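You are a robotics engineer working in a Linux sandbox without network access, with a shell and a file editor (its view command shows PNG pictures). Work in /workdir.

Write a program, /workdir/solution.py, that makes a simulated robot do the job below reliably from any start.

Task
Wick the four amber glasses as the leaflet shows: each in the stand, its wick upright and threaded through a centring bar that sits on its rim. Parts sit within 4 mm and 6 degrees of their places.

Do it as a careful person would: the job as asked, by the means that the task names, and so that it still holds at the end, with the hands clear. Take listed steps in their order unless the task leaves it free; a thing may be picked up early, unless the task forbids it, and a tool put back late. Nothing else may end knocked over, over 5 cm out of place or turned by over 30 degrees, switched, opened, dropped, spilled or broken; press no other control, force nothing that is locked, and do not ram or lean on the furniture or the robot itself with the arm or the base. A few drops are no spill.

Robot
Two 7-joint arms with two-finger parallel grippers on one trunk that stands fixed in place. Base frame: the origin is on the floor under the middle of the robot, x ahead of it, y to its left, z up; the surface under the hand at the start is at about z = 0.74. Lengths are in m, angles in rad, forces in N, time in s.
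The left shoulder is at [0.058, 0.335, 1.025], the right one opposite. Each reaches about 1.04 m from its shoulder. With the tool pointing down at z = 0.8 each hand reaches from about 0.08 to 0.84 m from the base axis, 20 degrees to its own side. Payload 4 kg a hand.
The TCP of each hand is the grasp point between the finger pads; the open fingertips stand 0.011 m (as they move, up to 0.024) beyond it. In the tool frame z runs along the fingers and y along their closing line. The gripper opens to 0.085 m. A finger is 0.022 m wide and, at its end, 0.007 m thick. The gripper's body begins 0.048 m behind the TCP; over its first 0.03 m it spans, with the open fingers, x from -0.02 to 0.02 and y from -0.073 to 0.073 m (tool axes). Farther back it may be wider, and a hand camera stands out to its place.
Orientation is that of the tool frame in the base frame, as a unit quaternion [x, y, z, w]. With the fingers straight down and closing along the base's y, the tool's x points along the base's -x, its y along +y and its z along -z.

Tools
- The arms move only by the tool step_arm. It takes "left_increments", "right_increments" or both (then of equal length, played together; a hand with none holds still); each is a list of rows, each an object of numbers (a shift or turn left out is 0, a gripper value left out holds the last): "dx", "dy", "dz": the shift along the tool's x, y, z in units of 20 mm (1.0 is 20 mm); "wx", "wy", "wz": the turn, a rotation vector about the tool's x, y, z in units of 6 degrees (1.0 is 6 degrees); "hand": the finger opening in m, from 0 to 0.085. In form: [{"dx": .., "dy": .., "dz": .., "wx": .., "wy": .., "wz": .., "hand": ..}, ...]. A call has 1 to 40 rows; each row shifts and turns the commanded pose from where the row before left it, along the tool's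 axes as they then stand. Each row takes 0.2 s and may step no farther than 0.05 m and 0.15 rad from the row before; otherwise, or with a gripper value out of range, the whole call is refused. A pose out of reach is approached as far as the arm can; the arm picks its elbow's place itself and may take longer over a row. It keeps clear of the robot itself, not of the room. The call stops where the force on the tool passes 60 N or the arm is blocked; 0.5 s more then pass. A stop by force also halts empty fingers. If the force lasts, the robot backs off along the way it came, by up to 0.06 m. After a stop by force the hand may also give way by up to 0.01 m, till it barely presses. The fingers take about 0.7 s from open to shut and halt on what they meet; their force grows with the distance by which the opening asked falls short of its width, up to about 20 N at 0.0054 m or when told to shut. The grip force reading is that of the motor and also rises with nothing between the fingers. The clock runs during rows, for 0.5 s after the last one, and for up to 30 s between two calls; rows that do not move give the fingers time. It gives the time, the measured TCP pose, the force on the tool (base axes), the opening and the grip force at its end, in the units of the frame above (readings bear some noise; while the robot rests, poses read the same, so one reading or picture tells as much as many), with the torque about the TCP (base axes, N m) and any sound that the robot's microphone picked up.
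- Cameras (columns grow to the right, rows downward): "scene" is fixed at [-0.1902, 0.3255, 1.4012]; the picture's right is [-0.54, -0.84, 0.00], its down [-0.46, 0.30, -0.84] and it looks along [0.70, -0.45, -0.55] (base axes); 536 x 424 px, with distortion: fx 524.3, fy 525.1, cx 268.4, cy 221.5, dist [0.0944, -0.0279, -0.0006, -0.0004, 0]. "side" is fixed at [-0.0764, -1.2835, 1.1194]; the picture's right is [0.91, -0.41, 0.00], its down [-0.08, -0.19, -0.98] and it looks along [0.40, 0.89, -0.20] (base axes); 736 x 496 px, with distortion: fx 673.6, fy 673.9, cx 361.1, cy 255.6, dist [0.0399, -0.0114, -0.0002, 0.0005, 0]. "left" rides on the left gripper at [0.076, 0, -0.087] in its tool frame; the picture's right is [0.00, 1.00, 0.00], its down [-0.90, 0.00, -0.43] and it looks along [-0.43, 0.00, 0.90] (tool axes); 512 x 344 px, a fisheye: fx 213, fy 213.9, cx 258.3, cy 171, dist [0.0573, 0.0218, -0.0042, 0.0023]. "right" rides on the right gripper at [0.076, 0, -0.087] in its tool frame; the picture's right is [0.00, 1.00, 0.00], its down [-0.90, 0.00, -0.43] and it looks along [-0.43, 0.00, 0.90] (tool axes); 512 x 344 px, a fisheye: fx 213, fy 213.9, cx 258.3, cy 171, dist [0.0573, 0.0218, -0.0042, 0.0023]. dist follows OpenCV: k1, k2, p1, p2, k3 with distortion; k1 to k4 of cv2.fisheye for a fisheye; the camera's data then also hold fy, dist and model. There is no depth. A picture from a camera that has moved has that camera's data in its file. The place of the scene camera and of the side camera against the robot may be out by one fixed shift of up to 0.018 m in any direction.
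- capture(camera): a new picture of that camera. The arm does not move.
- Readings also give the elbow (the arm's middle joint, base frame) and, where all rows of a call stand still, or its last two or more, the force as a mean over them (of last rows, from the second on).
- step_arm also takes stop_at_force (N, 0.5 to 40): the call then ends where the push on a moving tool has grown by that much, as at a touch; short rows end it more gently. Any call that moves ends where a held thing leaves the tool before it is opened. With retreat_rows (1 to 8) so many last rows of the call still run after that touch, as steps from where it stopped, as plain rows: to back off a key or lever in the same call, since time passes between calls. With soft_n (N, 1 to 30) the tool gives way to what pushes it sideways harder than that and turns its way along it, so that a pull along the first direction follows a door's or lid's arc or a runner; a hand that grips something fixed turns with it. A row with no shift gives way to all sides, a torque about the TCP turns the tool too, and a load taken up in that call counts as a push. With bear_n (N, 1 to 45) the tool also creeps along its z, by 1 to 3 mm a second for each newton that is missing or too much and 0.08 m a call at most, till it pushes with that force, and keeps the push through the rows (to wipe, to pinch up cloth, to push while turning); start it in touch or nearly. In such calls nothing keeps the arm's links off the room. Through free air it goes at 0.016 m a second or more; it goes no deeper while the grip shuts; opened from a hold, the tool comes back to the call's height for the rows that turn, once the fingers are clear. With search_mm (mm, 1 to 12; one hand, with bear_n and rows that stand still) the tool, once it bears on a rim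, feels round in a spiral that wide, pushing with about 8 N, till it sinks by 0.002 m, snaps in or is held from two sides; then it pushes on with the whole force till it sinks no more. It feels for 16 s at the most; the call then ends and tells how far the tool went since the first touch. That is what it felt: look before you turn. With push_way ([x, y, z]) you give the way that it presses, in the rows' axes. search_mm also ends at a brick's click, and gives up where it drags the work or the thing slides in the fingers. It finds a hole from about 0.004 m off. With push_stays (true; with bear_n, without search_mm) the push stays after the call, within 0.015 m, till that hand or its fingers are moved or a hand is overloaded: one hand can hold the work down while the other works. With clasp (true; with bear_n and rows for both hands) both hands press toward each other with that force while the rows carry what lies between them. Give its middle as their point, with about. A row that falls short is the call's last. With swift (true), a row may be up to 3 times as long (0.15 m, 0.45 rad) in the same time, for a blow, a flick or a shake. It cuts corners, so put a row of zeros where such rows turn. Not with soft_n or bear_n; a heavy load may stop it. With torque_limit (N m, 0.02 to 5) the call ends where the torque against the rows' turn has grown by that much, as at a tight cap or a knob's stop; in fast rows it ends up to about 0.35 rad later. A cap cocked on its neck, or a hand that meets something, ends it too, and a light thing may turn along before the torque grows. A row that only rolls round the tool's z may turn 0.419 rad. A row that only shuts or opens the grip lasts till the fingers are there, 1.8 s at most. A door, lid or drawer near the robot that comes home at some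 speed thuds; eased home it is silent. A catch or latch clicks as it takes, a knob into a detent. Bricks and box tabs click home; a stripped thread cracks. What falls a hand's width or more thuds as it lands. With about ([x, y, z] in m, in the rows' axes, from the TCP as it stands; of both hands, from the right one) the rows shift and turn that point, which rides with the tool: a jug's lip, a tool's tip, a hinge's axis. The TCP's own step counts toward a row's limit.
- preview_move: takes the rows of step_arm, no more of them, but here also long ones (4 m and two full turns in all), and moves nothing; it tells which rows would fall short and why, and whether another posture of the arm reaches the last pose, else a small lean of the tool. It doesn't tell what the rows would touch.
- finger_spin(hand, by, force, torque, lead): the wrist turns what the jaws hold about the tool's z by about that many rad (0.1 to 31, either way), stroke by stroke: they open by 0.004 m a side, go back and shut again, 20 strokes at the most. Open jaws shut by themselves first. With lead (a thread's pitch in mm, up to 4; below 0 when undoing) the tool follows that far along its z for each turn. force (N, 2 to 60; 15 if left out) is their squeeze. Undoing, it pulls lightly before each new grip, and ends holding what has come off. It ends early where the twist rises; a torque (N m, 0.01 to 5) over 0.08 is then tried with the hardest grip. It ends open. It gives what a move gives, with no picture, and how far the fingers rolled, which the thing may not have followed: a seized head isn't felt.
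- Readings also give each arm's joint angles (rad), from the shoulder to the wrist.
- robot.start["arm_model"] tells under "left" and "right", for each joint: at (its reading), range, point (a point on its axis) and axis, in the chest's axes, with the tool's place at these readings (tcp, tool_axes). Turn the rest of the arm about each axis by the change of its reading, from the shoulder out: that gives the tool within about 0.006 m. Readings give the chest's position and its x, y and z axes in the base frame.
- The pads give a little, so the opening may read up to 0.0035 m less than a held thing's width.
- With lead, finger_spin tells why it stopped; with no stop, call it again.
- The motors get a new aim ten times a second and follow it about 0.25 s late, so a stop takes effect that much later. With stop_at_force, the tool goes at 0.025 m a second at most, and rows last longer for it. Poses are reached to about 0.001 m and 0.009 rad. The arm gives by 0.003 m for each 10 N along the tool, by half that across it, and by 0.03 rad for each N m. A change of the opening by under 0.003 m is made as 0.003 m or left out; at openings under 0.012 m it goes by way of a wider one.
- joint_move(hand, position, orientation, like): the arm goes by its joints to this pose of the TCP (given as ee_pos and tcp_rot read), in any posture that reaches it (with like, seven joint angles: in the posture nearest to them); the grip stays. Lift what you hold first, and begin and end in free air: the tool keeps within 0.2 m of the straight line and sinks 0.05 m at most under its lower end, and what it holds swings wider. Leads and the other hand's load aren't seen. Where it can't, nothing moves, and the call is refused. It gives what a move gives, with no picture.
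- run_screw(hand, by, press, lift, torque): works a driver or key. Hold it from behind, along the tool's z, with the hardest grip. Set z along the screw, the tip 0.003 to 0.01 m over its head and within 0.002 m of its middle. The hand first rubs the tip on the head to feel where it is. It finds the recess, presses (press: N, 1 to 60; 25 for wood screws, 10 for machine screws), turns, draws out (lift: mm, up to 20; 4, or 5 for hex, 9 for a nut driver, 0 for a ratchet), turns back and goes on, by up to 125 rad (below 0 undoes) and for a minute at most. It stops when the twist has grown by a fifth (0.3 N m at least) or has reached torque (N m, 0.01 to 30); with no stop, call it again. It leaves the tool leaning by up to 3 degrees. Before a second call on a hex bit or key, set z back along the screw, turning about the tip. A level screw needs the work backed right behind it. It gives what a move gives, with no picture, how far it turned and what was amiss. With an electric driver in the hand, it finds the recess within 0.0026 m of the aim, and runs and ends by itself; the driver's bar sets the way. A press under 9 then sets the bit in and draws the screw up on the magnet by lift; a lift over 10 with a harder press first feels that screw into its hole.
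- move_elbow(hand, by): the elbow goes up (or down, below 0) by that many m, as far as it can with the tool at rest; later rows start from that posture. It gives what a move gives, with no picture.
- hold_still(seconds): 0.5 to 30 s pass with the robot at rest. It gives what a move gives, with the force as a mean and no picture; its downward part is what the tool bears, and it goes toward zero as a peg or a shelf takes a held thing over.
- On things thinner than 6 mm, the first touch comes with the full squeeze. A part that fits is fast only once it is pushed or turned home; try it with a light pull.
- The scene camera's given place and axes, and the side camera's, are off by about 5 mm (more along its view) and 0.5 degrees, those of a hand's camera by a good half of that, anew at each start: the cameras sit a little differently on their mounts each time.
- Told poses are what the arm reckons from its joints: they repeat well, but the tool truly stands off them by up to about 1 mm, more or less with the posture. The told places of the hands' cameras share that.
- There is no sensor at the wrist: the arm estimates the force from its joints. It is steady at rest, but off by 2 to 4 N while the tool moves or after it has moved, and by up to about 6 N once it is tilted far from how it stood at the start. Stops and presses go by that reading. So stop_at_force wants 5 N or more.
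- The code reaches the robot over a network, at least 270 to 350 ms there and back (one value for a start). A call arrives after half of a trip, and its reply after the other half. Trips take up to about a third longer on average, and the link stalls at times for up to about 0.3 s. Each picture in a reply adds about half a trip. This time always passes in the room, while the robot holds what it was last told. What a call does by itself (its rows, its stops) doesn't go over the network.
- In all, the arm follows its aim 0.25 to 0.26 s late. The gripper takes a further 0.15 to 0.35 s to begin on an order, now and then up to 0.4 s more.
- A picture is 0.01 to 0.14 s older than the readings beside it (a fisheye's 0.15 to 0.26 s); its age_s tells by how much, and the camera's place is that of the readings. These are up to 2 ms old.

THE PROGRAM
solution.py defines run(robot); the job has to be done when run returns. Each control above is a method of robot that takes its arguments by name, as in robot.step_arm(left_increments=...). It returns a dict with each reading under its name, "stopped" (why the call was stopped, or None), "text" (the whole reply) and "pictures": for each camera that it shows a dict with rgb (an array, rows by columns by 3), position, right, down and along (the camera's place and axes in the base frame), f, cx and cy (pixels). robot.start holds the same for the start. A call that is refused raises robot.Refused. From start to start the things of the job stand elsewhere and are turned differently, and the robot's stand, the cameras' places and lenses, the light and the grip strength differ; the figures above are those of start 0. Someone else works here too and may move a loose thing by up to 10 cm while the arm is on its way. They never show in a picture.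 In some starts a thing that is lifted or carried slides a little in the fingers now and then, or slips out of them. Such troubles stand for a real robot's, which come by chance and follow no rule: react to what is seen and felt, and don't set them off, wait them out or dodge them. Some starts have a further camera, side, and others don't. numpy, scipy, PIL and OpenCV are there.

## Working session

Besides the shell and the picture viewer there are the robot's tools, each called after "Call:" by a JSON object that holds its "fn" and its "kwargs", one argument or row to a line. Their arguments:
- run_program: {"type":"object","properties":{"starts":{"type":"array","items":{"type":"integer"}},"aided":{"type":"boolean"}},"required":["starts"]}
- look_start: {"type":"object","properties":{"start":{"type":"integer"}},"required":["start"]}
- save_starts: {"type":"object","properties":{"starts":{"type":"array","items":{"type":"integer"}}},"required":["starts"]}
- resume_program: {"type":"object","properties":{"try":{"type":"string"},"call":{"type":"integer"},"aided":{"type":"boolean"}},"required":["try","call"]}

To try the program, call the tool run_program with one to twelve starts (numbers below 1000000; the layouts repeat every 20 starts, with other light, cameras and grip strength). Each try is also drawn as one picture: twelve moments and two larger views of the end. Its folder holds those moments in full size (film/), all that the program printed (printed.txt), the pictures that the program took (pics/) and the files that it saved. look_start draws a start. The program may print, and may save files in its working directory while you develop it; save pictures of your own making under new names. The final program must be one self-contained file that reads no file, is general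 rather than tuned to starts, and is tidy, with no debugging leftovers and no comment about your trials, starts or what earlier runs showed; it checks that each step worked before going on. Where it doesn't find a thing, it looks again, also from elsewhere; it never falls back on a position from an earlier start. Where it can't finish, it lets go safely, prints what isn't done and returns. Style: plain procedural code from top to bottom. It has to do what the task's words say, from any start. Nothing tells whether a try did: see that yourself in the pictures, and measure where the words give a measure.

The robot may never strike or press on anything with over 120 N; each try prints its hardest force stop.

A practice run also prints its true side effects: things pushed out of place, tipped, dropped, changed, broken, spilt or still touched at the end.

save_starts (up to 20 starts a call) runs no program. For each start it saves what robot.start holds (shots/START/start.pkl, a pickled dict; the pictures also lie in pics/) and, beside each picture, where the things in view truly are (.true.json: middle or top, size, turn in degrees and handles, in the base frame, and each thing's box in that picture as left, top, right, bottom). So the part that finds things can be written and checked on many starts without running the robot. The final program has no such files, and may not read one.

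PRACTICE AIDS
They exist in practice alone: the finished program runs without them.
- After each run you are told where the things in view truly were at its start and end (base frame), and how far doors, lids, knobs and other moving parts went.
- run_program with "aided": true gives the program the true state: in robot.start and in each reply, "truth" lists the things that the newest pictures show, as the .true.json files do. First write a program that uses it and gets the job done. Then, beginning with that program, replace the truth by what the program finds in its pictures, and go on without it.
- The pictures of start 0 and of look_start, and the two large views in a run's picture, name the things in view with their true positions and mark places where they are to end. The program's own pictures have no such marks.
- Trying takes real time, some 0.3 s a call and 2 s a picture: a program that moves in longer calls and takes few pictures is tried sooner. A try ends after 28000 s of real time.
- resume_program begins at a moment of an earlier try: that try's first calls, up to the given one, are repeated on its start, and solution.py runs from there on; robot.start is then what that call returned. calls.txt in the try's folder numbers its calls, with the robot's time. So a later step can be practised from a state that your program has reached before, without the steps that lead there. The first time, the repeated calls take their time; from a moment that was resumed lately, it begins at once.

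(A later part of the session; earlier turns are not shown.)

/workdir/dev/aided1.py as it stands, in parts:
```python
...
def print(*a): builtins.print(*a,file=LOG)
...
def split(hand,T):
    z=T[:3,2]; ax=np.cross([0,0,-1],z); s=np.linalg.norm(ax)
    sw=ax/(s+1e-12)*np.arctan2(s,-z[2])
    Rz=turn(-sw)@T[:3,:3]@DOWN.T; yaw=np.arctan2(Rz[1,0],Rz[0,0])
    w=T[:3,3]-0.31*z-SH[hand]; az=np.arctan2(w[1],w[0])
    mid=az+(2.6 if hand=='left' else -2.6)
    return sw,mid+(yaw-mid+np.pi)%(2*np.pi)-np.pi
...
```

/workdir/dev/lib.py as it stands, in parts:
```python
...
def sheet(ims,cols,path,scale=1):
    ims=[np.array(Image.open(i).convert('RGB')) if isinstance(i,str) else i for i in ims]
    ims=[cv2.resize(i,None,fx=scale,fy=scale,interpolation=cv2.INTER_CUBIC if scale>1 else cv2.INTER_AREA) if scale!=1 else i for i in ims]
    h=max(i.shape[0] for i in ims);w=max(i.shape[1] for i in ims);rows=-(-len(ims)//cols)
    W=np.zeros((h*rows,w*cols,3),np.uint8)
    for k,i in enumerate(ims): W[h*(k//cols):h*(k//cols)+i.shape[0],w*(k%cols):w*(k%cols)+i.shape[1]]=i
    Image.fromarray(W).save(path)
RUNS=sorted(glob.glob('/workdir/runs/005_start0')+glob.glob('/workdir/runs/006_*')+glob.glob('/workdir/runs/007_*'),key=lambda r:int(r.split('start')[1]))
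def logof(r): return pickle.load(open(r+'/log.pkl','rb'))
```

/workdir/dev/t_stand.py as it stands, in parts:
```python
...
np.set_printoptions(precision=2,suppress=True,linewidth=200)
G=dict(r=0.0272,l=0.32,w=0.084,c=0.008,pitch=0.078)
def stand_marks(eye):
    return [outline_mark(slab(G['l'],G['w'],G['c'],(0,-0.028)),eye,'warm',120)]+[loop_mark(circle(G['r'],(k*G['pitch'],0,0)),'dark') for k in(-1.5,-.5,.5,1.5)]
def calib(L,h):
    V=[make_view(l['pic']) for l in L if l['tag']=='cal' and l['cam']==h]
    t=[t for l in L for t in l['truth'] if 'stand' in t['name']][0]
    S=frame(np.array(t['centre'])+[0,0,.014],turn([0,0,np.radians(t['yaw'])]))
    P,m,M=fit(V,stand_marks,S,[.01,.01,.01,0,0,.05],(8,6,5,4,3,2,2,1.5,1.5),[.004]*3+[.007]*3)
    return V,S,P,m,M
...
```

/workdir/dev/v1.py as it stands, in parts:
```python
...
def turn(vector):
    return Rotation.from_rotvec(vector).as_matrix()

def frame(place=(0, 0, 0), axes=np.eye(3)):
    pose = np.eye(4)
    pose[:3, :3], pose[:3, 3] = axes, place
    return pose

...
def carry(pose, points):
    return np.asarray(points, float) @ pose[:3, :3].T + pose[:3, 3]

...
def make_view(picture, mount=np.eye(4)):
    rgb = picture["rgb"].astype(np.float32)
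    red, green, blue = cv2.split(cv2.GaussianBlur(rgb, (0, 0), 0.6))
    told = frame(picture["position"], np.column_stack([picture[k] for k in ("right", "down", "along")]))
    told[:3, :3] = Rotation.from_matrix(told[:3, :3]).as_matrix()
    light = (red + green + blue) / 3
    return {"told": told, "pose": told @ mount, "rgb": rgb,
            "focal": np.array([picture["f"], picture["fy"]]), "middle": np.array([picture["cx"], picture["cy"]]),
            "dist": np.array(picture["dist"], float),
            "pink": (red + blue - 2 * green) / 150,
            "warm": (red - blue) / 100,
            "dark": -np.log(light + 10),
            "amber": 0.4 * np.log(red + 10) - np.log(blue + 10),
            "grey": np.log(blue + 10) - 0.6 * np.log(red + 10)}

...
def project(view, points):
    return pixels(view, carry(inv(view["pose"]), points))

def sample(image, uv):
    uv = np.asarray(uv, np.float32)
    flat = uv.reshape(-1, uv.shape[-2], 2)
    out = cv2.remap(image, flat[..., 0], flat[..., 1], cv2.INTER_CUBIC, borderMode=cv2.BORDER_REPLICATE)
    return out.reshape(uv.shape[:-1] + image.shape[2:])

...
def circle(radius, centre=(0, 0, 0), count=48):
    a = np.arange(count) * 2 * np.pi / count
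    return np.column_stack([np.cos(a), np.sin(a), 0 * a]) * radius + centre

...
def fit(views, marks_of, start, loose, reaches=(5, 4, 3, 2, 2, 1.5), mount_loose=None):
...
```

View /workdir/v/a.png

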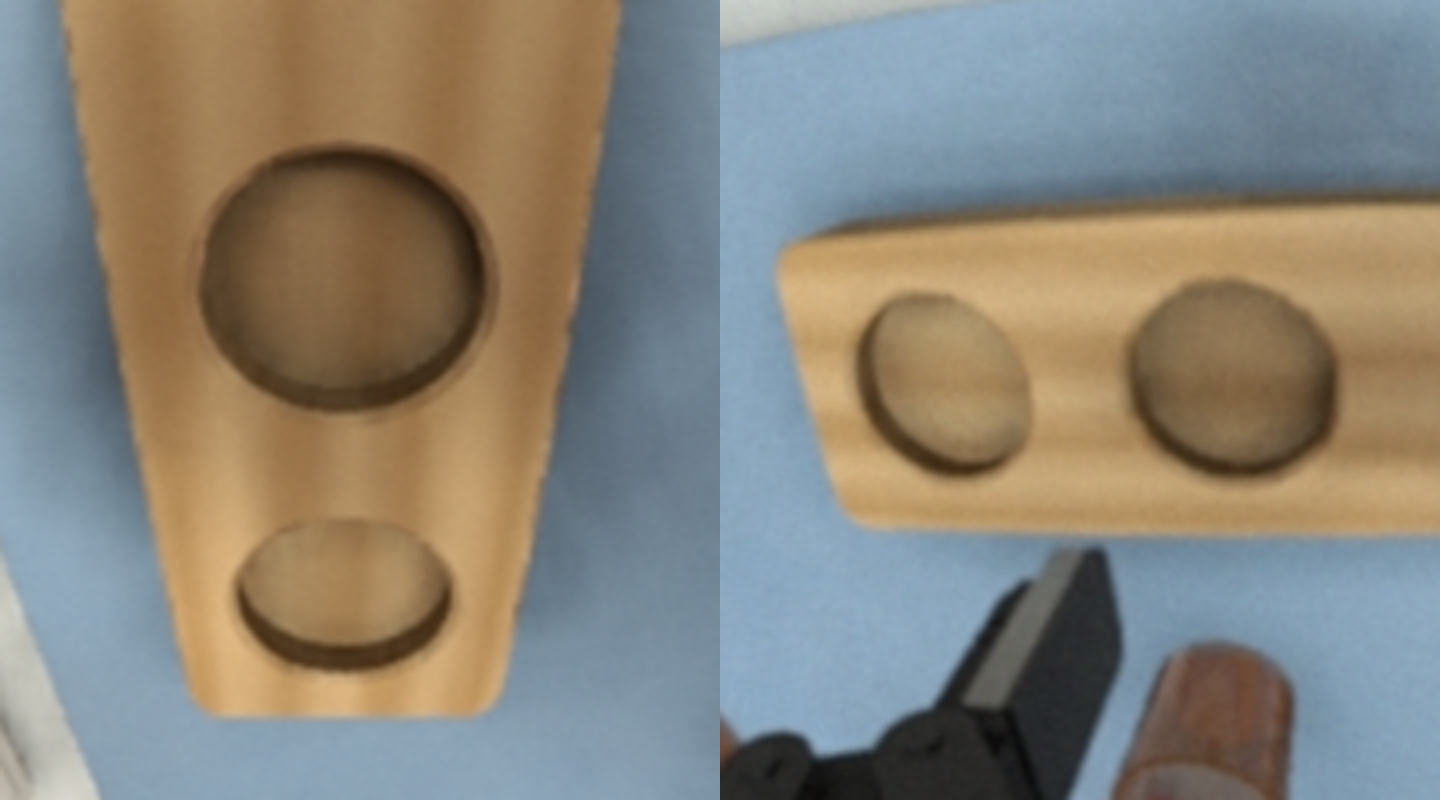

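```bash
cd /workdir; sed -i 's/(k\*G\[.pitch.\],0,0))/(k*G["pitch"],0,-G["d"]))/; s/pitch=0.078)/pitch=0.078,d=0.0,h=0.028)/; s/(0,-0.028)/(0,-G["h"])/' dev/t_stand.py; cat > dev/t_geo.py <<'E'
import sys; sys.path.insert(0,'dev')
from t_stand import *
Ls=[logof(r) for r in RUNS]
Ls=[[l for l in L if l['tag']=='cal'] for L in Ls]
def score(h='right'):
    out=[]
    for L in Ls:
        V,S,P,m,M=calib(L,h)
        f,miss,st=fit.debug; mm=miss.reshape(len(V),-1); ss=st.reshape(len(V),-1)
        med=lambda a,b:np.median(mm[:,a:b][ss[:,a:b]>.5])
        out.append(np.r_[m*100,(P[:3,3]-S[:3,3])*1e3,M[:3,3]*1e3,np.degrees(Rotation.from_matrix(M[:3,:3]).as_rotvec()),med(0,120),med(120,999)])
    out=np.array(out); print(G,'\n  ',out.mean(0),'\n  ',out.std(0))
if __name__=='__main__':
  for r in(.0262,.0266,.027):
    for d in(0,.001,.002):
        G['r']=r; G['d']=d; score()
E
time python dev/t_geo.py
```

```text
{'r': 0.0262, 'l': 0.32, 'w': 0.084, 'c': 0.008, 'pitch': 0.078, 'd': 0, 'h': 0.028} 
   [60.29 -0.02  0.3  -1.53  0.6   0.85 -2.17 -0.01  0.06 -0.04 -0.22  0.31] 
   [0.91 0.54 0.38 0.61 1.95 1.3  2.96 0.15 0.12 0.12 0.03 0.03]
{'r': 0.0262, 'l': 0.32, 'w': 0.084, 'c': 0.008, 'pitch': 0.078, 'd': 0.001, 'h': 0.028} 
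   [65.48  0.    0.31 -1.28  0.4   0.13 -1.8  -0.2   0.11 -0.03 -0.11  0.27] 
   [0.95 0.56 0.4  0.61 1.94 1.3  2.92 0.15 0.11 0.14 0.02 0.03]
{'r': 0.0262, 'l': 0.32, 'w': 0.084, 'c': 0.008, 'pitch': 0.078, 'd': 0.002, 'h': 0.028} 
   [68.13  0.07  0.31 -0.87  0.39  0.46 -1.59 -0.12  0.11 -0.01 -0.    0.21] 
   [1.   0.54 0.4  0.58 1.93 1.28 2.98 0.14 0.11 0.16 0.03 0.03]
{'r': 0.0266, 'l': 0.32, 'w': 0.084, 'c': 0.008, 'pitch': 0.078, 'd': 0, 'h': 0.028} 
   [53.83  0.03 -0.01 -0.98  0.37  0.03 -2.07 -0.21  0.11 -0.03 -0.08  0.56] 
   [1.1  0.56 0.31 0.6  1.95 1.49 2.96 0.14 0.13 0.15 0.01 0.05]
{'r': 0.0266, 'l': 0.32, 'w': 0.084, 'c': 0.008, 'pitch': 0.078, 'd': 0.001, 'h': 0.028} 
   [57.86  0.04  0.2  -0.73  0.36 -0.53 -2.45 -0.38  0.09  0.06 -0.11  0.52] 
   [0.88 0.54 0.37 0.57 1.92 1.43 3.06 0.11 0.12 0.09 0.02 0.03]
{'r': 0.0266, 'l': 0.32, 'w': 0.084, 'c': 0.008, 'pitch': 0.078, 'd': 0.002, 'h': 0.028} 
   [60.88  0.08  0.3  -0.7   0.45 -0.18 -2.14 -0.29  0.09  0.01 -0.06  0.47] 
   [0.95 0.55 0.38 0.88 1.97 1.37 3.21 0.16 0.11 0.11 0.02 0.03]
{'r': 0.027, 'l': 0.32, 'w': 0.084, 'c': 0.008, 'pitch': 0.078, 'd': 0, 'h': 0.028} 
   [50.12  0.06  0.08 -0.43  0.42 -0.18 -2.19 -0.28  0.08  0.05 -0.01  0.69] 
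   [1.03 0.55 0.4  0.58 2.01 1.56 2.93 0.14 0.14 0.12 0.03 0.08]
{'r': 0.027, 'l': 0.32, 'w': 0.084, 'c': 0.008, 'pitch': 0.078, 'd': 0.001, 'h': 0.028} 
   [51.07  0.08 -0.07 -0.47  0.41 -0.74 -2.64 -0.44  0.08  0.08 -0.08  0.73] 
   [1.04 0.57 0.49 0.76 1.97 1.45 3.04 0.09 0.13 0.11 0.03 0.03]
{'r': 0.027, 'l': 0.32, 'w': 0.084, 'c': 0.008, 'pitch': 0.078, 'd': 0.002, 'h': 0.028} 
   [53.07  0.12  0.25 -0.63  0.49 -0.5  -2.5  -0.38  0.08  0.03 -0.11  0.7 ] 
   [0.97 0.55 0.47 0.74 2.05 1.29 2.99 0.17 0.11 0.12 0.03 0.03]
real	0m20.236s
user	0m19.777s
sys	0m0.640s
```

```bash
cd /workdir; sed -i 's|"dark": -np.log(light + 10),|"dark": -light / 110,|' dev/v1.py; cat > dev/t_geo2.py <<'E'
import sys; sys.path.insert(0,'dev')
from t_geo import *
for r in(.0258,.0262,.0266):
    for d in(.001,.002,.003):
        G['r']=r; G['d']=d; score()
E
time python dev/t_geo2.py
```

```text
{'r': 0.0258, 'l': 0.32, 'w': 0.084, 'c': 0.008, 'pitch': 0.078, 'd': 0.001, 'h': 0.028} 
   [70.6   0.04  0.3  -1.1   0.37  1.07 -1.11  0.04  0.12 -0.04  0.03 -0.1 ] 
   [1.17 0.56 0.39 0.43 2.09 1.57 2.85 0.16 0.15 0.19 0.02 0.03]
{'r': 0.0258, 'l': 0.32, 'w': 0.084, 'c': 0.008, 'pitch': 0.078, 'd': 0.002, 'h': 0.028} 
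   [69.92  0.07  0.26 -0.28  0.37  1.07 -1.34  0.03  0.12  0.    0.16 -0.17] 
   [1.03 0.55 0.37 0.39 2.1  1.46 2.86 0.17 0.15 0.19 0.03 0.02]
{'r': 0.0258, 'l': 0.32, 'w': 0.084, 'c': 0.008, 'pitch': 0.078, 'd': 0.003, 'h': 0.028} 
   [66.1   0.07  0.19  0.59  0.16  1.37 -1.55  0.1   0.18  0.03  0.28 -0.21] 
   [1.04 0.54 0.33 0.41 2.13 1.41 2.9  0.14 0.17 0.16 0.03 0.03]
{'r': 0.0262, 'l': 0.32, 'w': 0.084, 'c': 0.008, 'pitch': 0.078, 'd': 0.001, 'h': 0.028} 
   [69.28 -0.01  0.24 -1.27  0.44  0.84 -1.43 -0.01  0.1  -0.04 -0.04  0.12] 
   [0.89 0.56 0.41 0.62 1.95 1.49 2.97 0.14 0.12 0.17 0.02 0.04]
{'r': 0.0262, 'l': 0.32, 'w': 0.084, 'c': 0.008, 'pitch': 0.078, 'd': 0.002, 'h': 0.028} 
   [70.16  0.05  0.22 -0.58  0.45  0.98 -1.5   0.01  0.1   0.01  0.07  0.06] 
   [0.99 0.54 0.4  0.55 1.94 1.32 2.93 0.14 0.11 0.18 0.02 0.03]
{'r': 0.0262, 'l': 0.32, 'w': 0.084, 'c': 0.008, 'pitch': 0.078, 'd': 0.003, 'h': 0.028} 
   [67.86  0.07  0.15  0.11  0.44  1.1  -1.65  0.03  0.09  0.05  0.18 -0.01] 
   [1.14 0.53 0.36 0.49 1.9  1.25 2.91 0.14 0.1  0.16 0.02 0.02]
{'r': 0.0266, 'l': 0.32, 'w': 0.084, 'c': 0.008, 'pitch': 0.078, 'd': 0.001, 'h': 0.028} 
   [63.28  0.03  0.01 -0.75  0.48 -0.16 -2.14 -0.29  0.08  0.03 -0.06  0.32] 
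   [1.69 0.56 0.39 0.51 1.97 1.47 2.98 0.14 0.13 0.12 0.02 0.03]
{'r': 0.0266, 'l': 0.32, 'w': 0.084, 'c': 0.008, 'pitch': 0.078, 'd': 0.002, 'h': 0.028} 
   [65.02  0.07  0.11 -0.57  0.53  0.38 -1.9  -0.15  0.07  0.03  0.    0.29] 
   [1.67 0.54 0.4  0.74 1.86 1.38 3.05 0.14 0.1  0.16 0.02 0.04]
{'r': 0.0266, 'l': 0.32, 'w': 0.084, 'c': 0.008, 'pitch': 0.078, 'd': 0.003, 'h': 0.028} 
   [64.31  0.1   0.16 -0.22  0.57  0.89 -1.77 -0.03  0.07  0.02  0.08  0.21] 
   [1.62 0.52 0.41 0.65 1.86 1.21 2.92 0.12 0.09 0.15 0.01 0.03]
real	0m19.400s
user	0m19.013s
sys	0m0.576s
```

```bash
cd /workdir
sed -i 's/G=dict(r=0.0272/G=dict(r=0.0261/; s/d=0.0,h/d=0.0015,h/' dev/t_stand.py; python -c "
import sys; sys.path.insert(0,'dev')
from lib import *
ims=[]
for r in ('runs/007_start8','runs/007_start15','runs/007_start5'):
    L=logof(r)
    for tag in('glass','gheld','gplaced'):
        ims.append([l for l in L if l['tag']==tag][1]['pic']['rgb'])
sheet(ims,3,'v/a.png')
"
```

```text
(no output)
```

View /workdir/v/a.png

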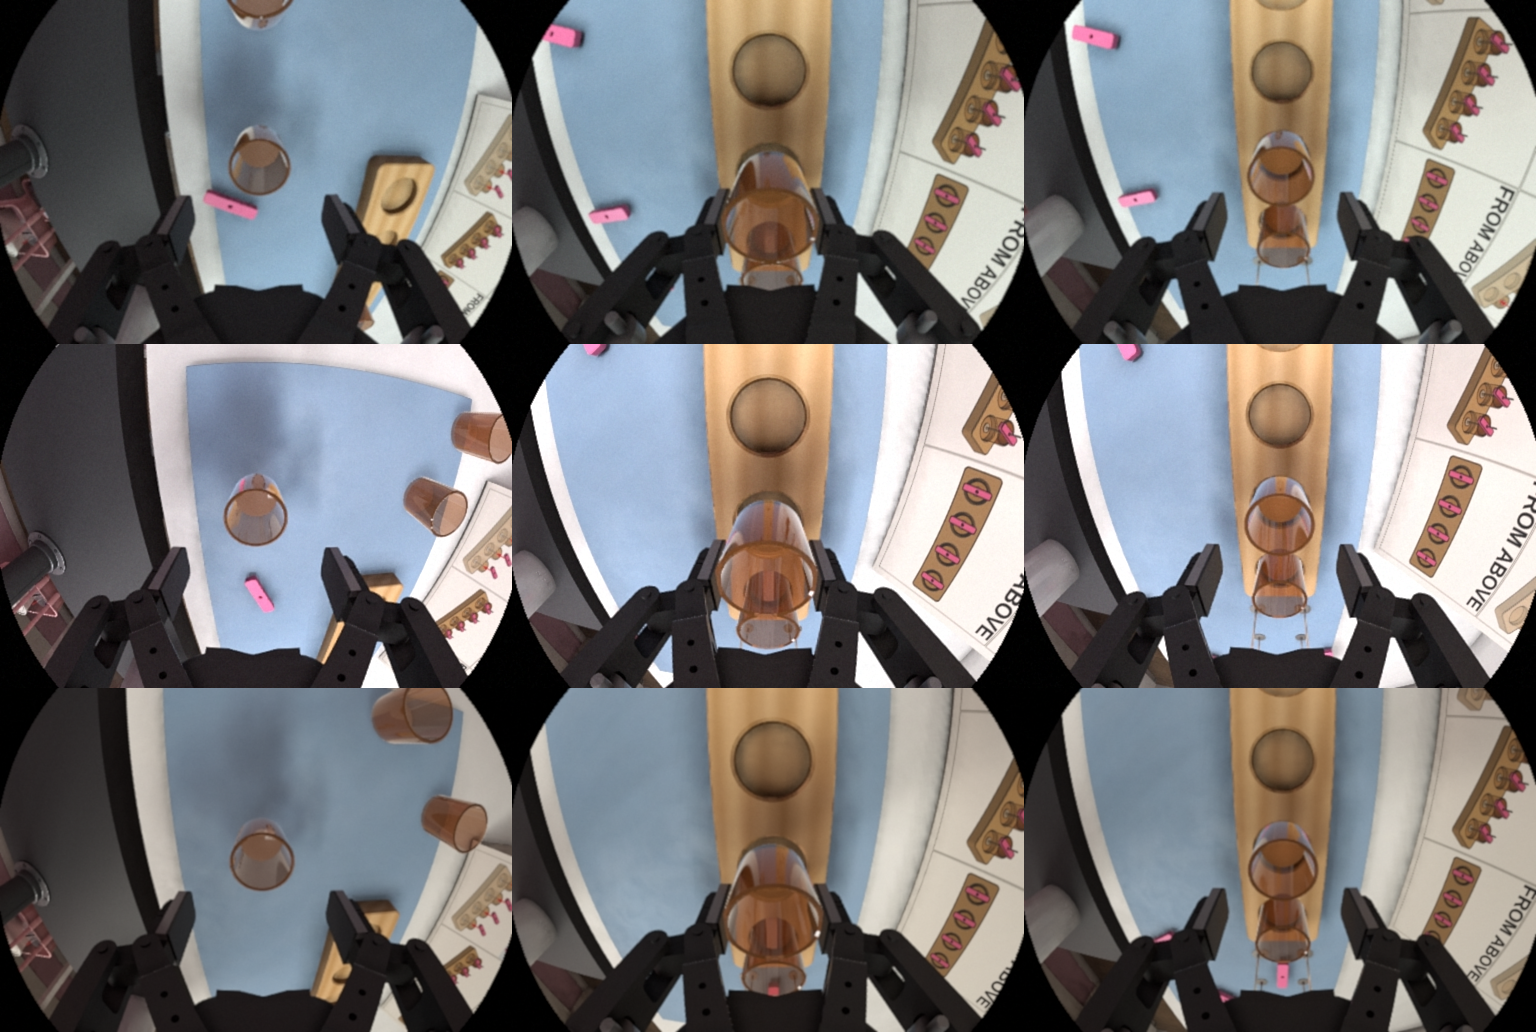

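```bash
cd /workdir; python -c "
import sys; sys.path.insert(0,'dev')
from lib import *
ims=[]
for r in ('runs/007_start8','runs/007_start15','runs/007_start5'):
    L=logof(r)
    for tag,k in(('wick',0),('wick',1),('wheld',1),('wplaced',2),('wplaced',3),('bar',3),('bheld',1),('bplaced',1)):
        ims.append([l for l in L if l['tag']==tag][k]['pic']['rgb'][70:290,198:318])
sheet(ims,8,'v/a.png',1.8)
"
```

```text
(no output)
```

View /workdir/v/a.png

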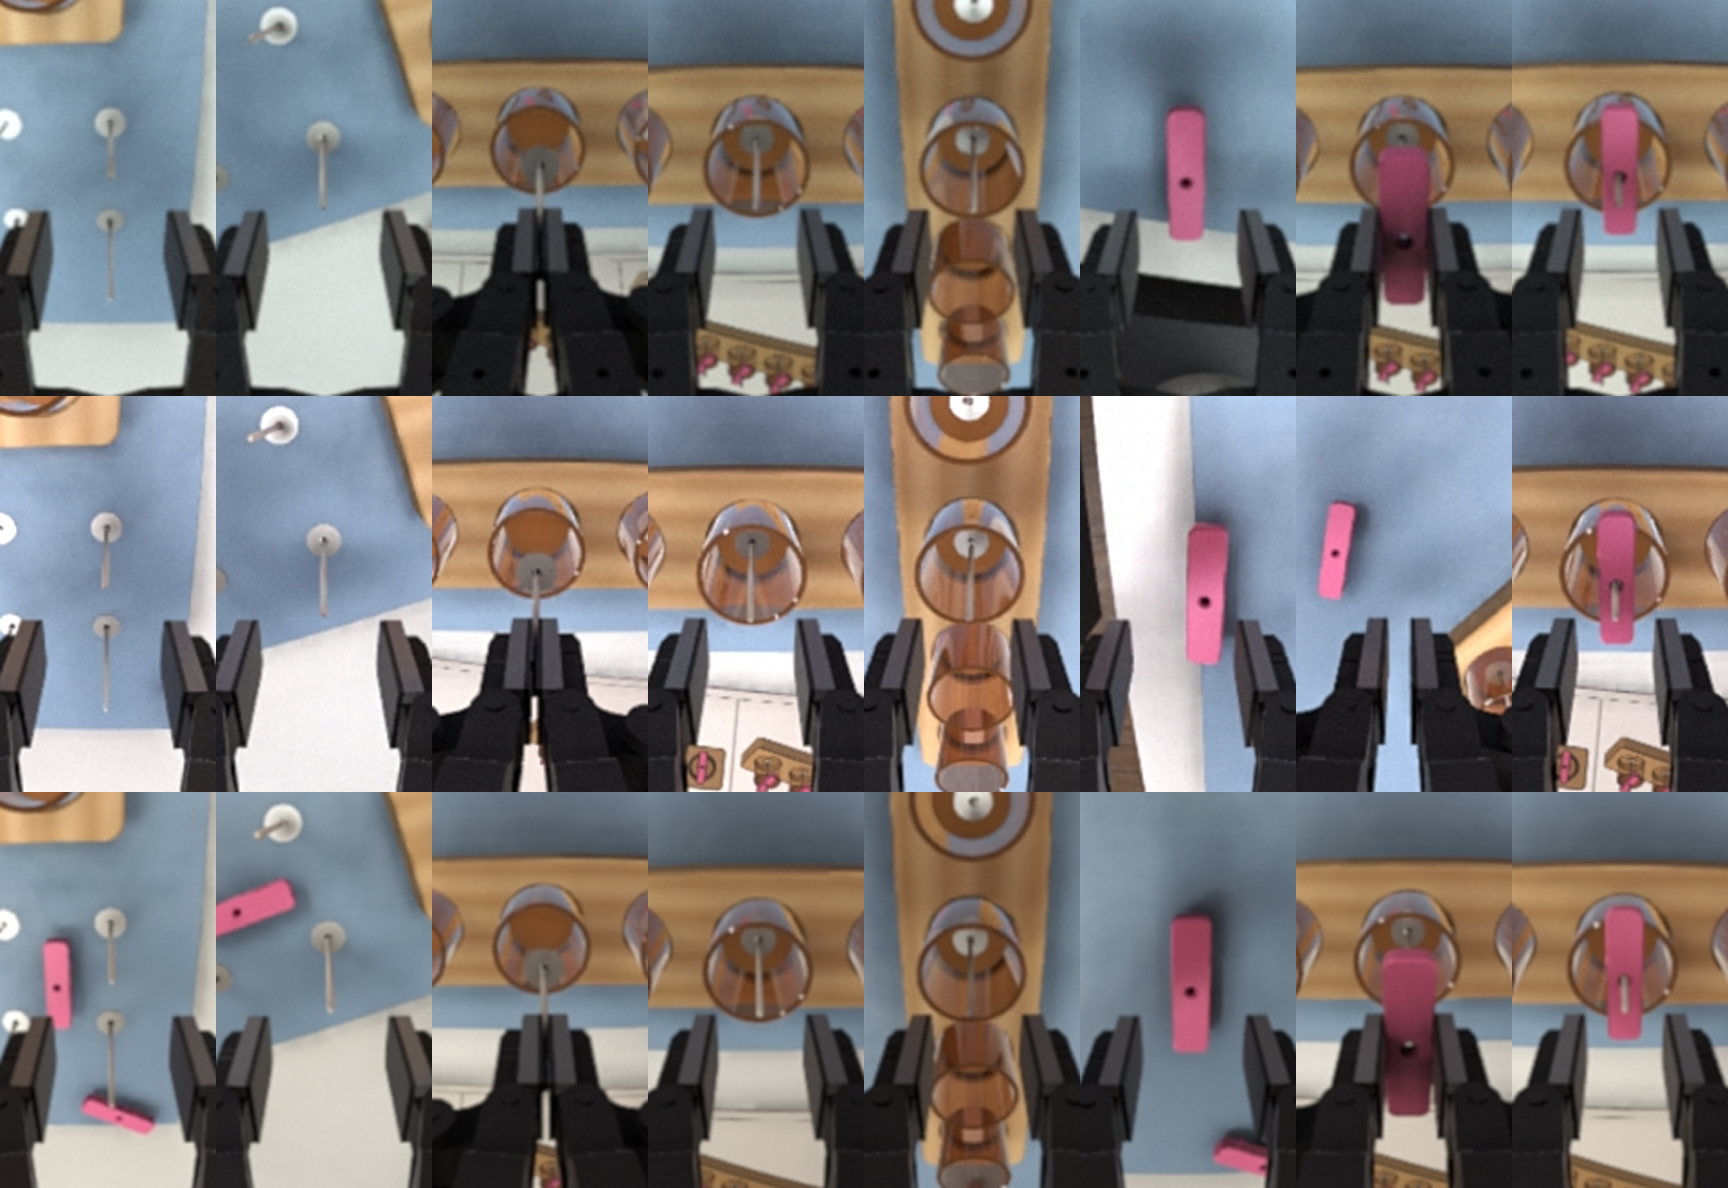

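```bash
cd /workdir; cat > dev/t_col.py <<'E'
import sys; sys.path.insert(0,'dev')
from t_stand import *
def board(rgb):
    p=rgb.reshape(-1,3).astype(float); m=(p[:,2]>1.15*p[:,0])&(p[:,1]>1.04*p[:,0])&(p[:,2]>60)
    return np.median(p[m],0),m.mean()
for r in RUNS:
    L=logof(r); V,S,P,m,M=calib(L,'right')
    B=[board(l['pic']['rgb']) for l in L if l['tag'] in('survey','cal') and l['cam']=='right']
    b=B[1][0]
    def col(tag,name,offs):
        out=[]
        for l in L:
            if l['tag']!=tag or l['cam']!='right': continue
            v=make_view(l['pic'],M); tcp=np.array(l['last']['right_ee_pos'])
            T=[t for t in l['truth'] if name in t['name']]
            if not T: continue
            t=min(T,key=lambda t:np.linalg.norm(t['centre']-tcp))
            out.append(sample(v['rgb'],project(v,carry(frame(t['centre'],turn([0,0,np.radians(t['yaw'])])),offs))))
        return np.median(np.vstack(out),0)/b
    f=[l for l in L if l['tag']=='survey' and l['cam']=='right'][0]['pic']['rgb'].astype(float)
    print(r[-7:],b,'range',np.ptp([x[0][1] for x in B]),'rod',col('wick','wick',[[0,0,z] for z in(-.02,0,.02)]),'rodG',col('wplaced','wick',[[0,0,z] for z in(-.02,0,.02)]),'bar',col('bar','bar',[[.02,0,.007],[-.02,0,.007]]),'held',col('bheld','bar',[[.02,0,.007],[-.02,0,.007]]),
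      'rim',col('glass','glass',circle(.0248,(0,0,.0275))),'wood',col('cal','stand',[[0,0,.014],[.078,0,.014]]),'fing',np.percentile((f[270:330,110:160]/b).mean(2),[50]),(f[215:225,165:175]/b).mean(2).max().round(2))
E
python dev/t_col.py
```

```text
_start0 [116. 132. 147.] range 16.0 rod [1.1  0.91 0.78] rodG [1.02 0.73 0.57] bar [1.62 0.73 0.84] held [0.95 0.36 0.44] rim [0.69 0.41 0.28] wood [1.33 0.89 0.55] fing [0.19] 0.67
_start1 [152. 176. 203.] range 25.0 rod [1.04 0.87 0.76] rodG [0.96 0.69 0.54] bar [1.42 0.65 0.75] held [0.95 0.37 0.46] rim [0.65 0.43 0.34] wood [1.25 0.87 0.55] fing [0.21] 0.52
_start4 [130. 148. 172.] range 33.0 rod [1.12 0.93 0.85] rodG [1.03 0.74 0.6 ] bar [1.64 0.7  0.84] held [1.   0.38 0.46] rim [0.64 0.41 0.33] wood [1.4  0.94 0.59] fing [0.25] 0.6
_start5 [122. 139. 153.] range 28.0 rod [1.21 1.   0.86] rodG [1.1  0.81 0.65] bar [1.84 0.8  0.94] held [1.02 0.4  0.48] rim [0.82 0.54 0.42] wood [1.33 0.92 0.59] fing [0.26] 0.61
_start6 [108. 125. 138.] range 22.0 rod [1.25 1.03 0.88] rodG [1.19 0.87 0.69] bar [1.94 0.9  1.01] held [1.08 0.41 0.49] rim [0.76 0.47 0.32] wood [1.46 0.98 0.6 ] fing [0.28] 0.67
_start8 [132. 158. 178.] range 13.0 rod [0.98 0.85 0.76] rodG [0.91 0.67 0.54] bar [1.48 0.71 0.8 ] held [0.91 0.36 0.43] rim [0.64 0.44 0.34] wood [1.26 0.87 0.54] fing [0.25] 0.58
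_start9 [138. 152. 172.] range 23.0 rod [1.05 0.89 0.78] rodG [0.98 0.75 0.6 ] bar [1.55 0.68 0.81] held [0.94 0.36 0.44] rim [0.64 0.37 0.26] wood [1.27 0.86 0.54] fing [0.26] 0.59Traceback (most recent call last):
  File "/workdir/dev/t_col.py", line 21, in <module>
    print(r[-7:],b,'range',np.ptp([x[0][1] for x in B]),'rod',col('wick','wick',[[0,0,z] for z in(-.02,0,.02)]),'rodG',col('wplaced','wick',[[0,0,z] for z in(-.02,0,.02)]),'bar',col('bar','bar',[[.02,0,.007],[-.02,0,.007]]),'held',col('bheld','bar',[[.02,0,.007],[-.02,0,.007]]),
                                                              ~~~^^^^^^^^^^^^^^^^^^^^^^^^^^^^^^^^^^^^^^^^^^^^^^
  File "/workdir/dev/t_col.py", line 19, in col
    return np.median(np.vstack(out),0)/b
                     ~~~~~~~~~^^^^^
    return _nx.concatenate(arrs, 0, dtype=dtype, casting=casting)
           ~~~~~~~~~~~~~~~^^^^^^^^^^^^^^^^^^^^^^^^^^^^^^^^^^^^^^^
ValueError: need at least one array to concatenate
```

```bash
cd /workdir; cat > dev/v2.py <<'E'
import cv2
import numpy as np
from numpy.linalg import inv, norm
from scipy.spatial.transform import Rotation

WARM, DARK, AMBER, PINK, ANY = (4, 0, -4), (-3, -3, -3), (0, -5, -7), (3.5, -7, 3.5), None
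AMBER=np.array(AMBER,float)

def turn(vector):
    return Rotation.from_rotvec(vector).as_matrix()

def frame(place=(0, 0, 0), axes=np.eye(3)):
    pose = np.eye(4)
    pose[:3, :3], pose[:3, 3] = axes, place
    return pose

def nudge(six):
    return frame(six[:3], turn(six[3:]))

def carry(pose, points):
    return np.asarray(points, float) @ pose[:3, :3].T + pose[:3, 3]

def board_colour(picture):
    colours = cv2.blur(picture["rgb"], (5, 5))[20:200, 100:-100].reshape(-1, 3).astype(np.float32)
    blueness = (colours[:, 2] - colours[:, 0]) / (colours.sum(1) + 150)
    return np.median(colours[blueness > 0.6 * np.percentile(blueness, 95)], axis=0)

def make_view(picture, balance, mount=np.eye(4)):
    colour = cv2.GaussianBlur(picture["rgb"] / balance, (0, 0), 0.6).astype(np.float32)
    axes = np.column_stack([picture[key] for key in ("right", "down", "along")])
    black = (colour.max(2) < 0.42).astype(np.uint8)
    hidden = cv2.dilate(cv2.erode(black, np.ones((9, 9))), np.ones((13, 13)))
    return {"pose": frame(picture["position"], Rotation.from_matrix(axes).as_matrix()) @ mount,
            "colour": colour, "clear": 1 - hidden.astype(np.float32), "dist": np.array(picture["dist"], float),
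            "focal": np.array([picture["f"], picture["fy"]]), "middle": np.array([picture["cx"], picture["cy"]])}

def pixels(view, points):
    off = np.hypot(points[..., 0], points[..., 1]) + 1e-12
    angle = np.arctan2(off, points[..., 2])
    scale = angle * np.polyval(np.r_[view["dist"][::-1], 1], angle ** 2) / off
    return view["middle"] + view["focal"] * points[..., :2] * scale[..., None]

def project(view, points):
    return pixels(view, carry(inv(view["pose"]), points))

def sample(image, uv, smooth=cv2.INTER_LINEAR):
    flat = np.asarray(uv, np.float32).reshape(-1, uv.shape[-2], 2)
    return cv2.remap(image, flat, None, smooth).reshape(uv.shape[:-1] + image.shape[2:])

def circle(radius, centre=(0, 0, 0), count=48):
    angles = (np.arange(count) + 0.5) * 2 * np.pi / count
    return np.column_stack([np.cos(angles), np.sin(angles), 0 * angles]) * radius + centre

def slab(length, width, corner, heights):
    ring = circle(corner, count=32)
    ring[:, :2] += np.sign(ring[:, :2]) * [length / 2 - corner, width / 2 - corner]
    return np.vstack([ring + [0, 0, z] for z in heights])

def line_mark(points, cue, width=0.0):
    return points, np.gradient(points, axis=0), points.mean(0), cue, width

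def outline_mark(body, eye, cue, count):
    rays = body - eye
    across = np.linalg.svd(rays.mean(0)[None])[2]
    flat = rays @ across[1:].T / np.abs(rays @ across[0])[:, None]
    order = cv2.convexHull((flat * 1000).astype(np.float32), returnPoints=False)[:, 0]
    order = np.r_[order, order[0]]
    run = np.r_[0, np.cumsum(norm(np.diff(flat[order], axis=0), axis=1))]
    at = (np.arange(count) + 0.5) / count * run[-1]
    piece = np.searchsorted(run, at) - 1
    tangents = np.diff(body[order], axis=0)[piece]
    points = body[order][piece] + tangents * ((at - run[piece]) / np.diff(run)[piece])[:, None]
    return points, tangents, body.mean(0), cue, 0.0

def trace(view, seen, mark, reach):
    points, tangents, inside, cue, width = mark
    placed = carry(seen, points)
    uv = pixels(view, placed)
    normal = (pixels(view, carry(seen, points + 1e-4 * tangents / norm(tangents, axis=1)[:, None])) - uv)[:, ::-1] * [1, -1]
    normal /= norm(normal, axis=1)[:, None] + 1e-12
    normal[np.sum(normal * (uv - pixels(view, carry(seen, inside))), 1) < 0] *= -1
    steps = np.arange(-reach, reach + 0.01, 0.25)

    def read(shift):
        spots = uv[:, None] + normal[:, None] * (steps[:, None] + np.reshape(shift, (-1, 1, 1)))
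        return sample(view["colour"], spots, cv2.INTER_CUBIC)

    def rate(change):
        return norm(change, axis=2) * 5 if cue is ANY else change @ np.array(cue)

    if width:
        half = np.maximum(0.5 * width * view["focal"][0] / norm(placed, axis=1), 0.7)
        core, left, right = (read(-0.4 * half) + read(0.4 * half)) / 2, read(-half - 1), read(half + 1)
        answer = np.minimum(rate(core - left), rate(core - right))
    else:
        answer = rate(read(-0.8) - read(0.8))
    best = np.argmax(answer * (1 - 0.3 * (steps / reach) ** 2), axis=1)
    inner = np.clip(best, 1, len(steps) - 2)
    before, peak, after = (answer[np.arange(len(uv)), inner + k] for k in (-1, 0, 1))
    offset = steps[inner] + 0.25 * np.clip(0.5 * (before - after) / np.minimum(before - 2 * peak + after, -1e-6), -1, 1)
    found = uv + normal * offset[:, None]
    clear = sample(view["clear"], uv) * sample(view["clear"], found)
    return points, found, normal, np.clip(peak - 0.15, 0, 1) * (best == inner) * clear, clear

def fit(views, marks_of, start, loose, reaches=(6, 5, 4, 3, 2, 2, 1.5), mount_loose=(0,) * 6):
    loose = np.r_[loose, mount_loose]
    free = np.flatnonzero(loose)
    values = np.zeros(12)

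    def seen(values):
        mount, pose = nudge(values[6:]), start @ nudge(values[:6])
        return [inv(view["pose"] @ mount) @ pose for view in views]

    def misses(values):
        return np.concatenate([np.sum((pixels(view, carry(pose, points)) - uv) * normal, 1)
                               for view, pose, (points, uv, normal, _, _) in zip(views, seen(values), found)])

    for reach in reaches:
        found = [[np.concatenate(column) for column in zip(*[trace(view, pose, mark, reach) for mark in marks_of(inv(pose)[:3, 3])])]
                 for view, pose in zip(views, seen(values))]
        strength, clear = (np.concatenate([entry[k] for entry in found]) for k in (3, 4))
        miss = misses(values)
        slope = np.column_stack([(misses(values + 1e-5 * np.eye(12)[k]) - miss) / 1e-5 for k in free])
        step = np.zeros(len(free))
        for _ in range(6):
            weight = strength / (1 + ((miss + slope @ step) / (0.3 * reach)) ** 2) ** 2
            step = -np.linalg.solve(slope.T * weight @ slope + np.diag(loose[free] ** -2.0),
                                    slope.T @ (weight * miss) + values[free] / loose[free] ** 2)
        values[free] += step
    match = strength @ np.exp(-((miss + slope @ step) / 0.8) ** 2) / max(clear.sum(), 0.4 * len(clear) / len(views))
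    fit.debug = found, miss + slope @ step, strength
    return start @ nudge(values[:6]), match, nudge(values[6:])

G = dict(gr=0.0248, gz=0.0275, gw=0.0025, go=0.026, gf=0.026, bl=0.064, bw=0.016, bc=0.003, bt=0.007, bb=-0.002, bh=0.0022, tab=0.01, tabz=-0.042)
def stand_marks(eye):
    return [outline_mark(slab(0.32, 0.084, 0.008, (-0.014, 0.014)), eye, WARM, 120)] + [
        line_mark(circle(0.0261, (k * 0.078, 0, 0.0125)), DARK) for k in (-1.5, -0.5, 0.5, 1.5)]

def glass_marks(eye):
    body = np.vstack([circle(G['go'], (0, 0, 0.0275)), circle(G['gf'], (0, 0, -0.0275))])
    return [line_mark(circle(G['gr'], (0, 0, G['gz']), 60), AMBER, G['gw']), outline_mark(body, eye, AMBER/2, 60)]

def bar_marks(eye):
    return [outline_mark(slab(G['bl'], G['bw'], G['bc'], (G['bb'], G['bt'])), eye, PINK, 70), line_mark(circle(G['bh'], (0, 0, 0.007), 12), DARK)]

def wick_marks(eye):
    return [line_mark(np.linspace((0, 0, -0.03), (0, 0, 0.041), 30), ANY, 0.003), line_mark(circle(G['tab'], (0, 0, G['tabz']), 20), ANY)]
E
cat > dev/data.py <<'E'
import sys; sys.path.insert(0,'/workdir/dev')
from lib import *
from v2 import *
import os
np.set_printoptions(precision=2,suppress=True,linewidth=220)
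def tpose(t): return frame(t['centre'],turn([0,0,np.radians(t['yaw'])]))
def tcp(l): h=l['cam']; return frame(l['last'][h+'_ee_pos'],Rotation.from_quat(l['last'][h+'_tcp_rot']).as_matrix())
def prepare(r):
    L=logof(r); S=tpose([t for l in L for t in l['truth'] if 'stand' in t['name']][0]); M={}; B={}
    for h,loose in(('right',[.01,.01,.001,0,0,.05]),('left',[.0003,.0003,.0003,0,0,.003])):
        B[h]=board_colour([l for l in L if l['tag']=='cal' and l['cam']==h][0]['pic'])
        V=[make_view(l['pic'],B[h]) for l in L if l['tag']=='cal' and l['cam']==h]
        S,m,M[h]=fit(V,stand_marks,S,loose,(8,6,5,4,3,2,2,1.5,1.5),[.004]*3+[.007]*3)
    for l in L:
        if l['cam'] in M: l['view']=make_view(l['pic'],B[l['cam']],M[l['cam']])
    return L,S
def nearest(l,name,p=None):
    T=[t for t in l['truth'] if name in t['name']]; p=tcp(l)[:3,3] if p is None else p
    return min(T,key=lambda t:norm(t['centre']-p)) if T else None
def diff(P,T):
    d=inv(T)@P; return np.r_[(P[:3,3]-T[:3,3])*1e3,np.degrees(Rotation.from_matrix(d[:3,:3]).as_rotvec())]
def draw(view,pose,marks_of,size=70,scale=4,found=None):
    c=project(view,pose[:3,3]); x0,y0=int(c[0])-size//2,int(c[1])-size//2
    A=np.array([[scale,0,-x0*scale+(scale-1)/2],[0,scale,-y0*scale+(scale-1)/2]],float)
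    im=cv2.warpAffine(np.clip(view['colour']*[125,150,170],0,255).astype(np.uint8),A,(size*scale,size*scale),flags=cv2.INTER_CUBIC)
    for m in marks_of((inv(pose)@view['pose'])[:3,3]):
        for u in project(view,carry(pose,m[0])): cv2.circle(im,tuple(np.round(A@np.r_[u,1]).astype(int).tolist()),1,(0,255,0),-1)
    return im
_D={}
def data():
    if not _D:
        for r in RUNS: _D[int(r.split('start')[1])]=prepare(r)
    return _D
E
cat > dev/t_glass.py <<'E'
from data import *
rng=np.random.default_rng(0)
def test(tag,loose,jit,show=False,name='glass',marks=glass_marks,pair=None):
    out=[];ims=[]
    for s,(L,S) in data().items():
        for i,l in enumerate(L):
            if l['tag']!=tag: continue
            t=nearest(l,name)
            if t is None or norm(t['centre'][:2]-tcp(l)[:2,3])>.02 or t['tilt']>2: continue
            V=[l['view']]
            if pair:
                if L[i+1]['tag']!=pair: continue
                V.append(L[i+1]['view'])
            T=tpose(t)
            if name!='bar': T[:3,:3]=tcp(l)[:3,:3]@np.diag([-1,1,-1]) if 'held' in tag else np.eye(3)
            P,m,_=fit(V,marks,T@nudge(rng.normal(size=6)*jit),loose)
            d=diff(P,T); d[:3]=tcp(l)[:3,:3].T@d[:3]
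            f,miss,st=fit.debug; n0=len(marks(np.array([0,0,1.]))[0][0])
            med=lambda a,b:np.median(miss[a:b][st[a:b]>.3]) if (st[a:b]>.3).any() else 0
            out.append(np.r_[d,m,med(0,n0),med(n0,len(miss)//len(V))]); ims.append(draw(V[-1],P,marks,130 if 'held' in tag else 100,2))
    out=np.array(out); print(tag,len(out),'\n  mean',out.mean(0),'\n  std ',out.std(0),'\n  max ',np.abs(out-out.mean(0)).max(0),'min match',out[:,6].min().round(2))
    if show: sheet(ims[::2][:24],6,'v/a.png')
    return out
if __name__=='__main__':
    j=np.array([.002,.002,.001,0,0,0])
    test('glass',[.01,.01,.01,.1,.1,0],j)
    test('glass',[.01,.01,.01,.1,.1,0],j,pair='glass_low')
    test('gplaced',[.01,.01,.01,.1,.1,0],j)
    test('gheld',[.01,.01,.01,.1,.1,0],j,True)
E
time python dev/t_glass.py
```

```text
glass 49 
  mean [-1.61 -0.35  3.32 -0.62 -0.12  0.    0.57  0.23 -0.18] 
  std  [1.48 1.11 1.29 1.77 2.16 0.   0.05 0.12 0.15] 
  max  [4.28 2.67 3.31 4.45 4.61 0.   0.14 0.41 0.41] min match 0.43
glass 49 
  mean [-0.95  0.09  1.29  0.12 -0.12  0.    0.45  0.52  0.27] 
  std  [1.02 0.89 0.6  1.14 0.77 0.   0.04 0.22 0.18] 
  max  [2.63 1.69 1.74 4.86 2.58 0.   0.11 0.57 0.54] min match 0.34
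gplaced 48 
  mean [ 0.18 -0.08  1.01 -0.45  0.31  0.    0.5   0.22 -0.11] 
  std  [0.73 0.96 0.79 1.53 0.85 0.   0.08 0.09 0.11] 
  max  [1.74 2.16 2.17 4.23 2.04 0.   0.18 0.28 0.27] min match 0.32
gheld 47 
  mean [ 1.7   0.34 -1.51  0.13 -0.07  0.    0.3   0.09 -0.1 ] 
  std  [3.89 1.17 2.81 1.8  2.88 0.   0.05 0.09 0.18] 
  max  [8.04 3.43 6.   4.31 7.94 0.   0.12 0.26 0.52] min match 0.19
real	0m20.280s
user	0m17.111s
sys	0m3.267s
```

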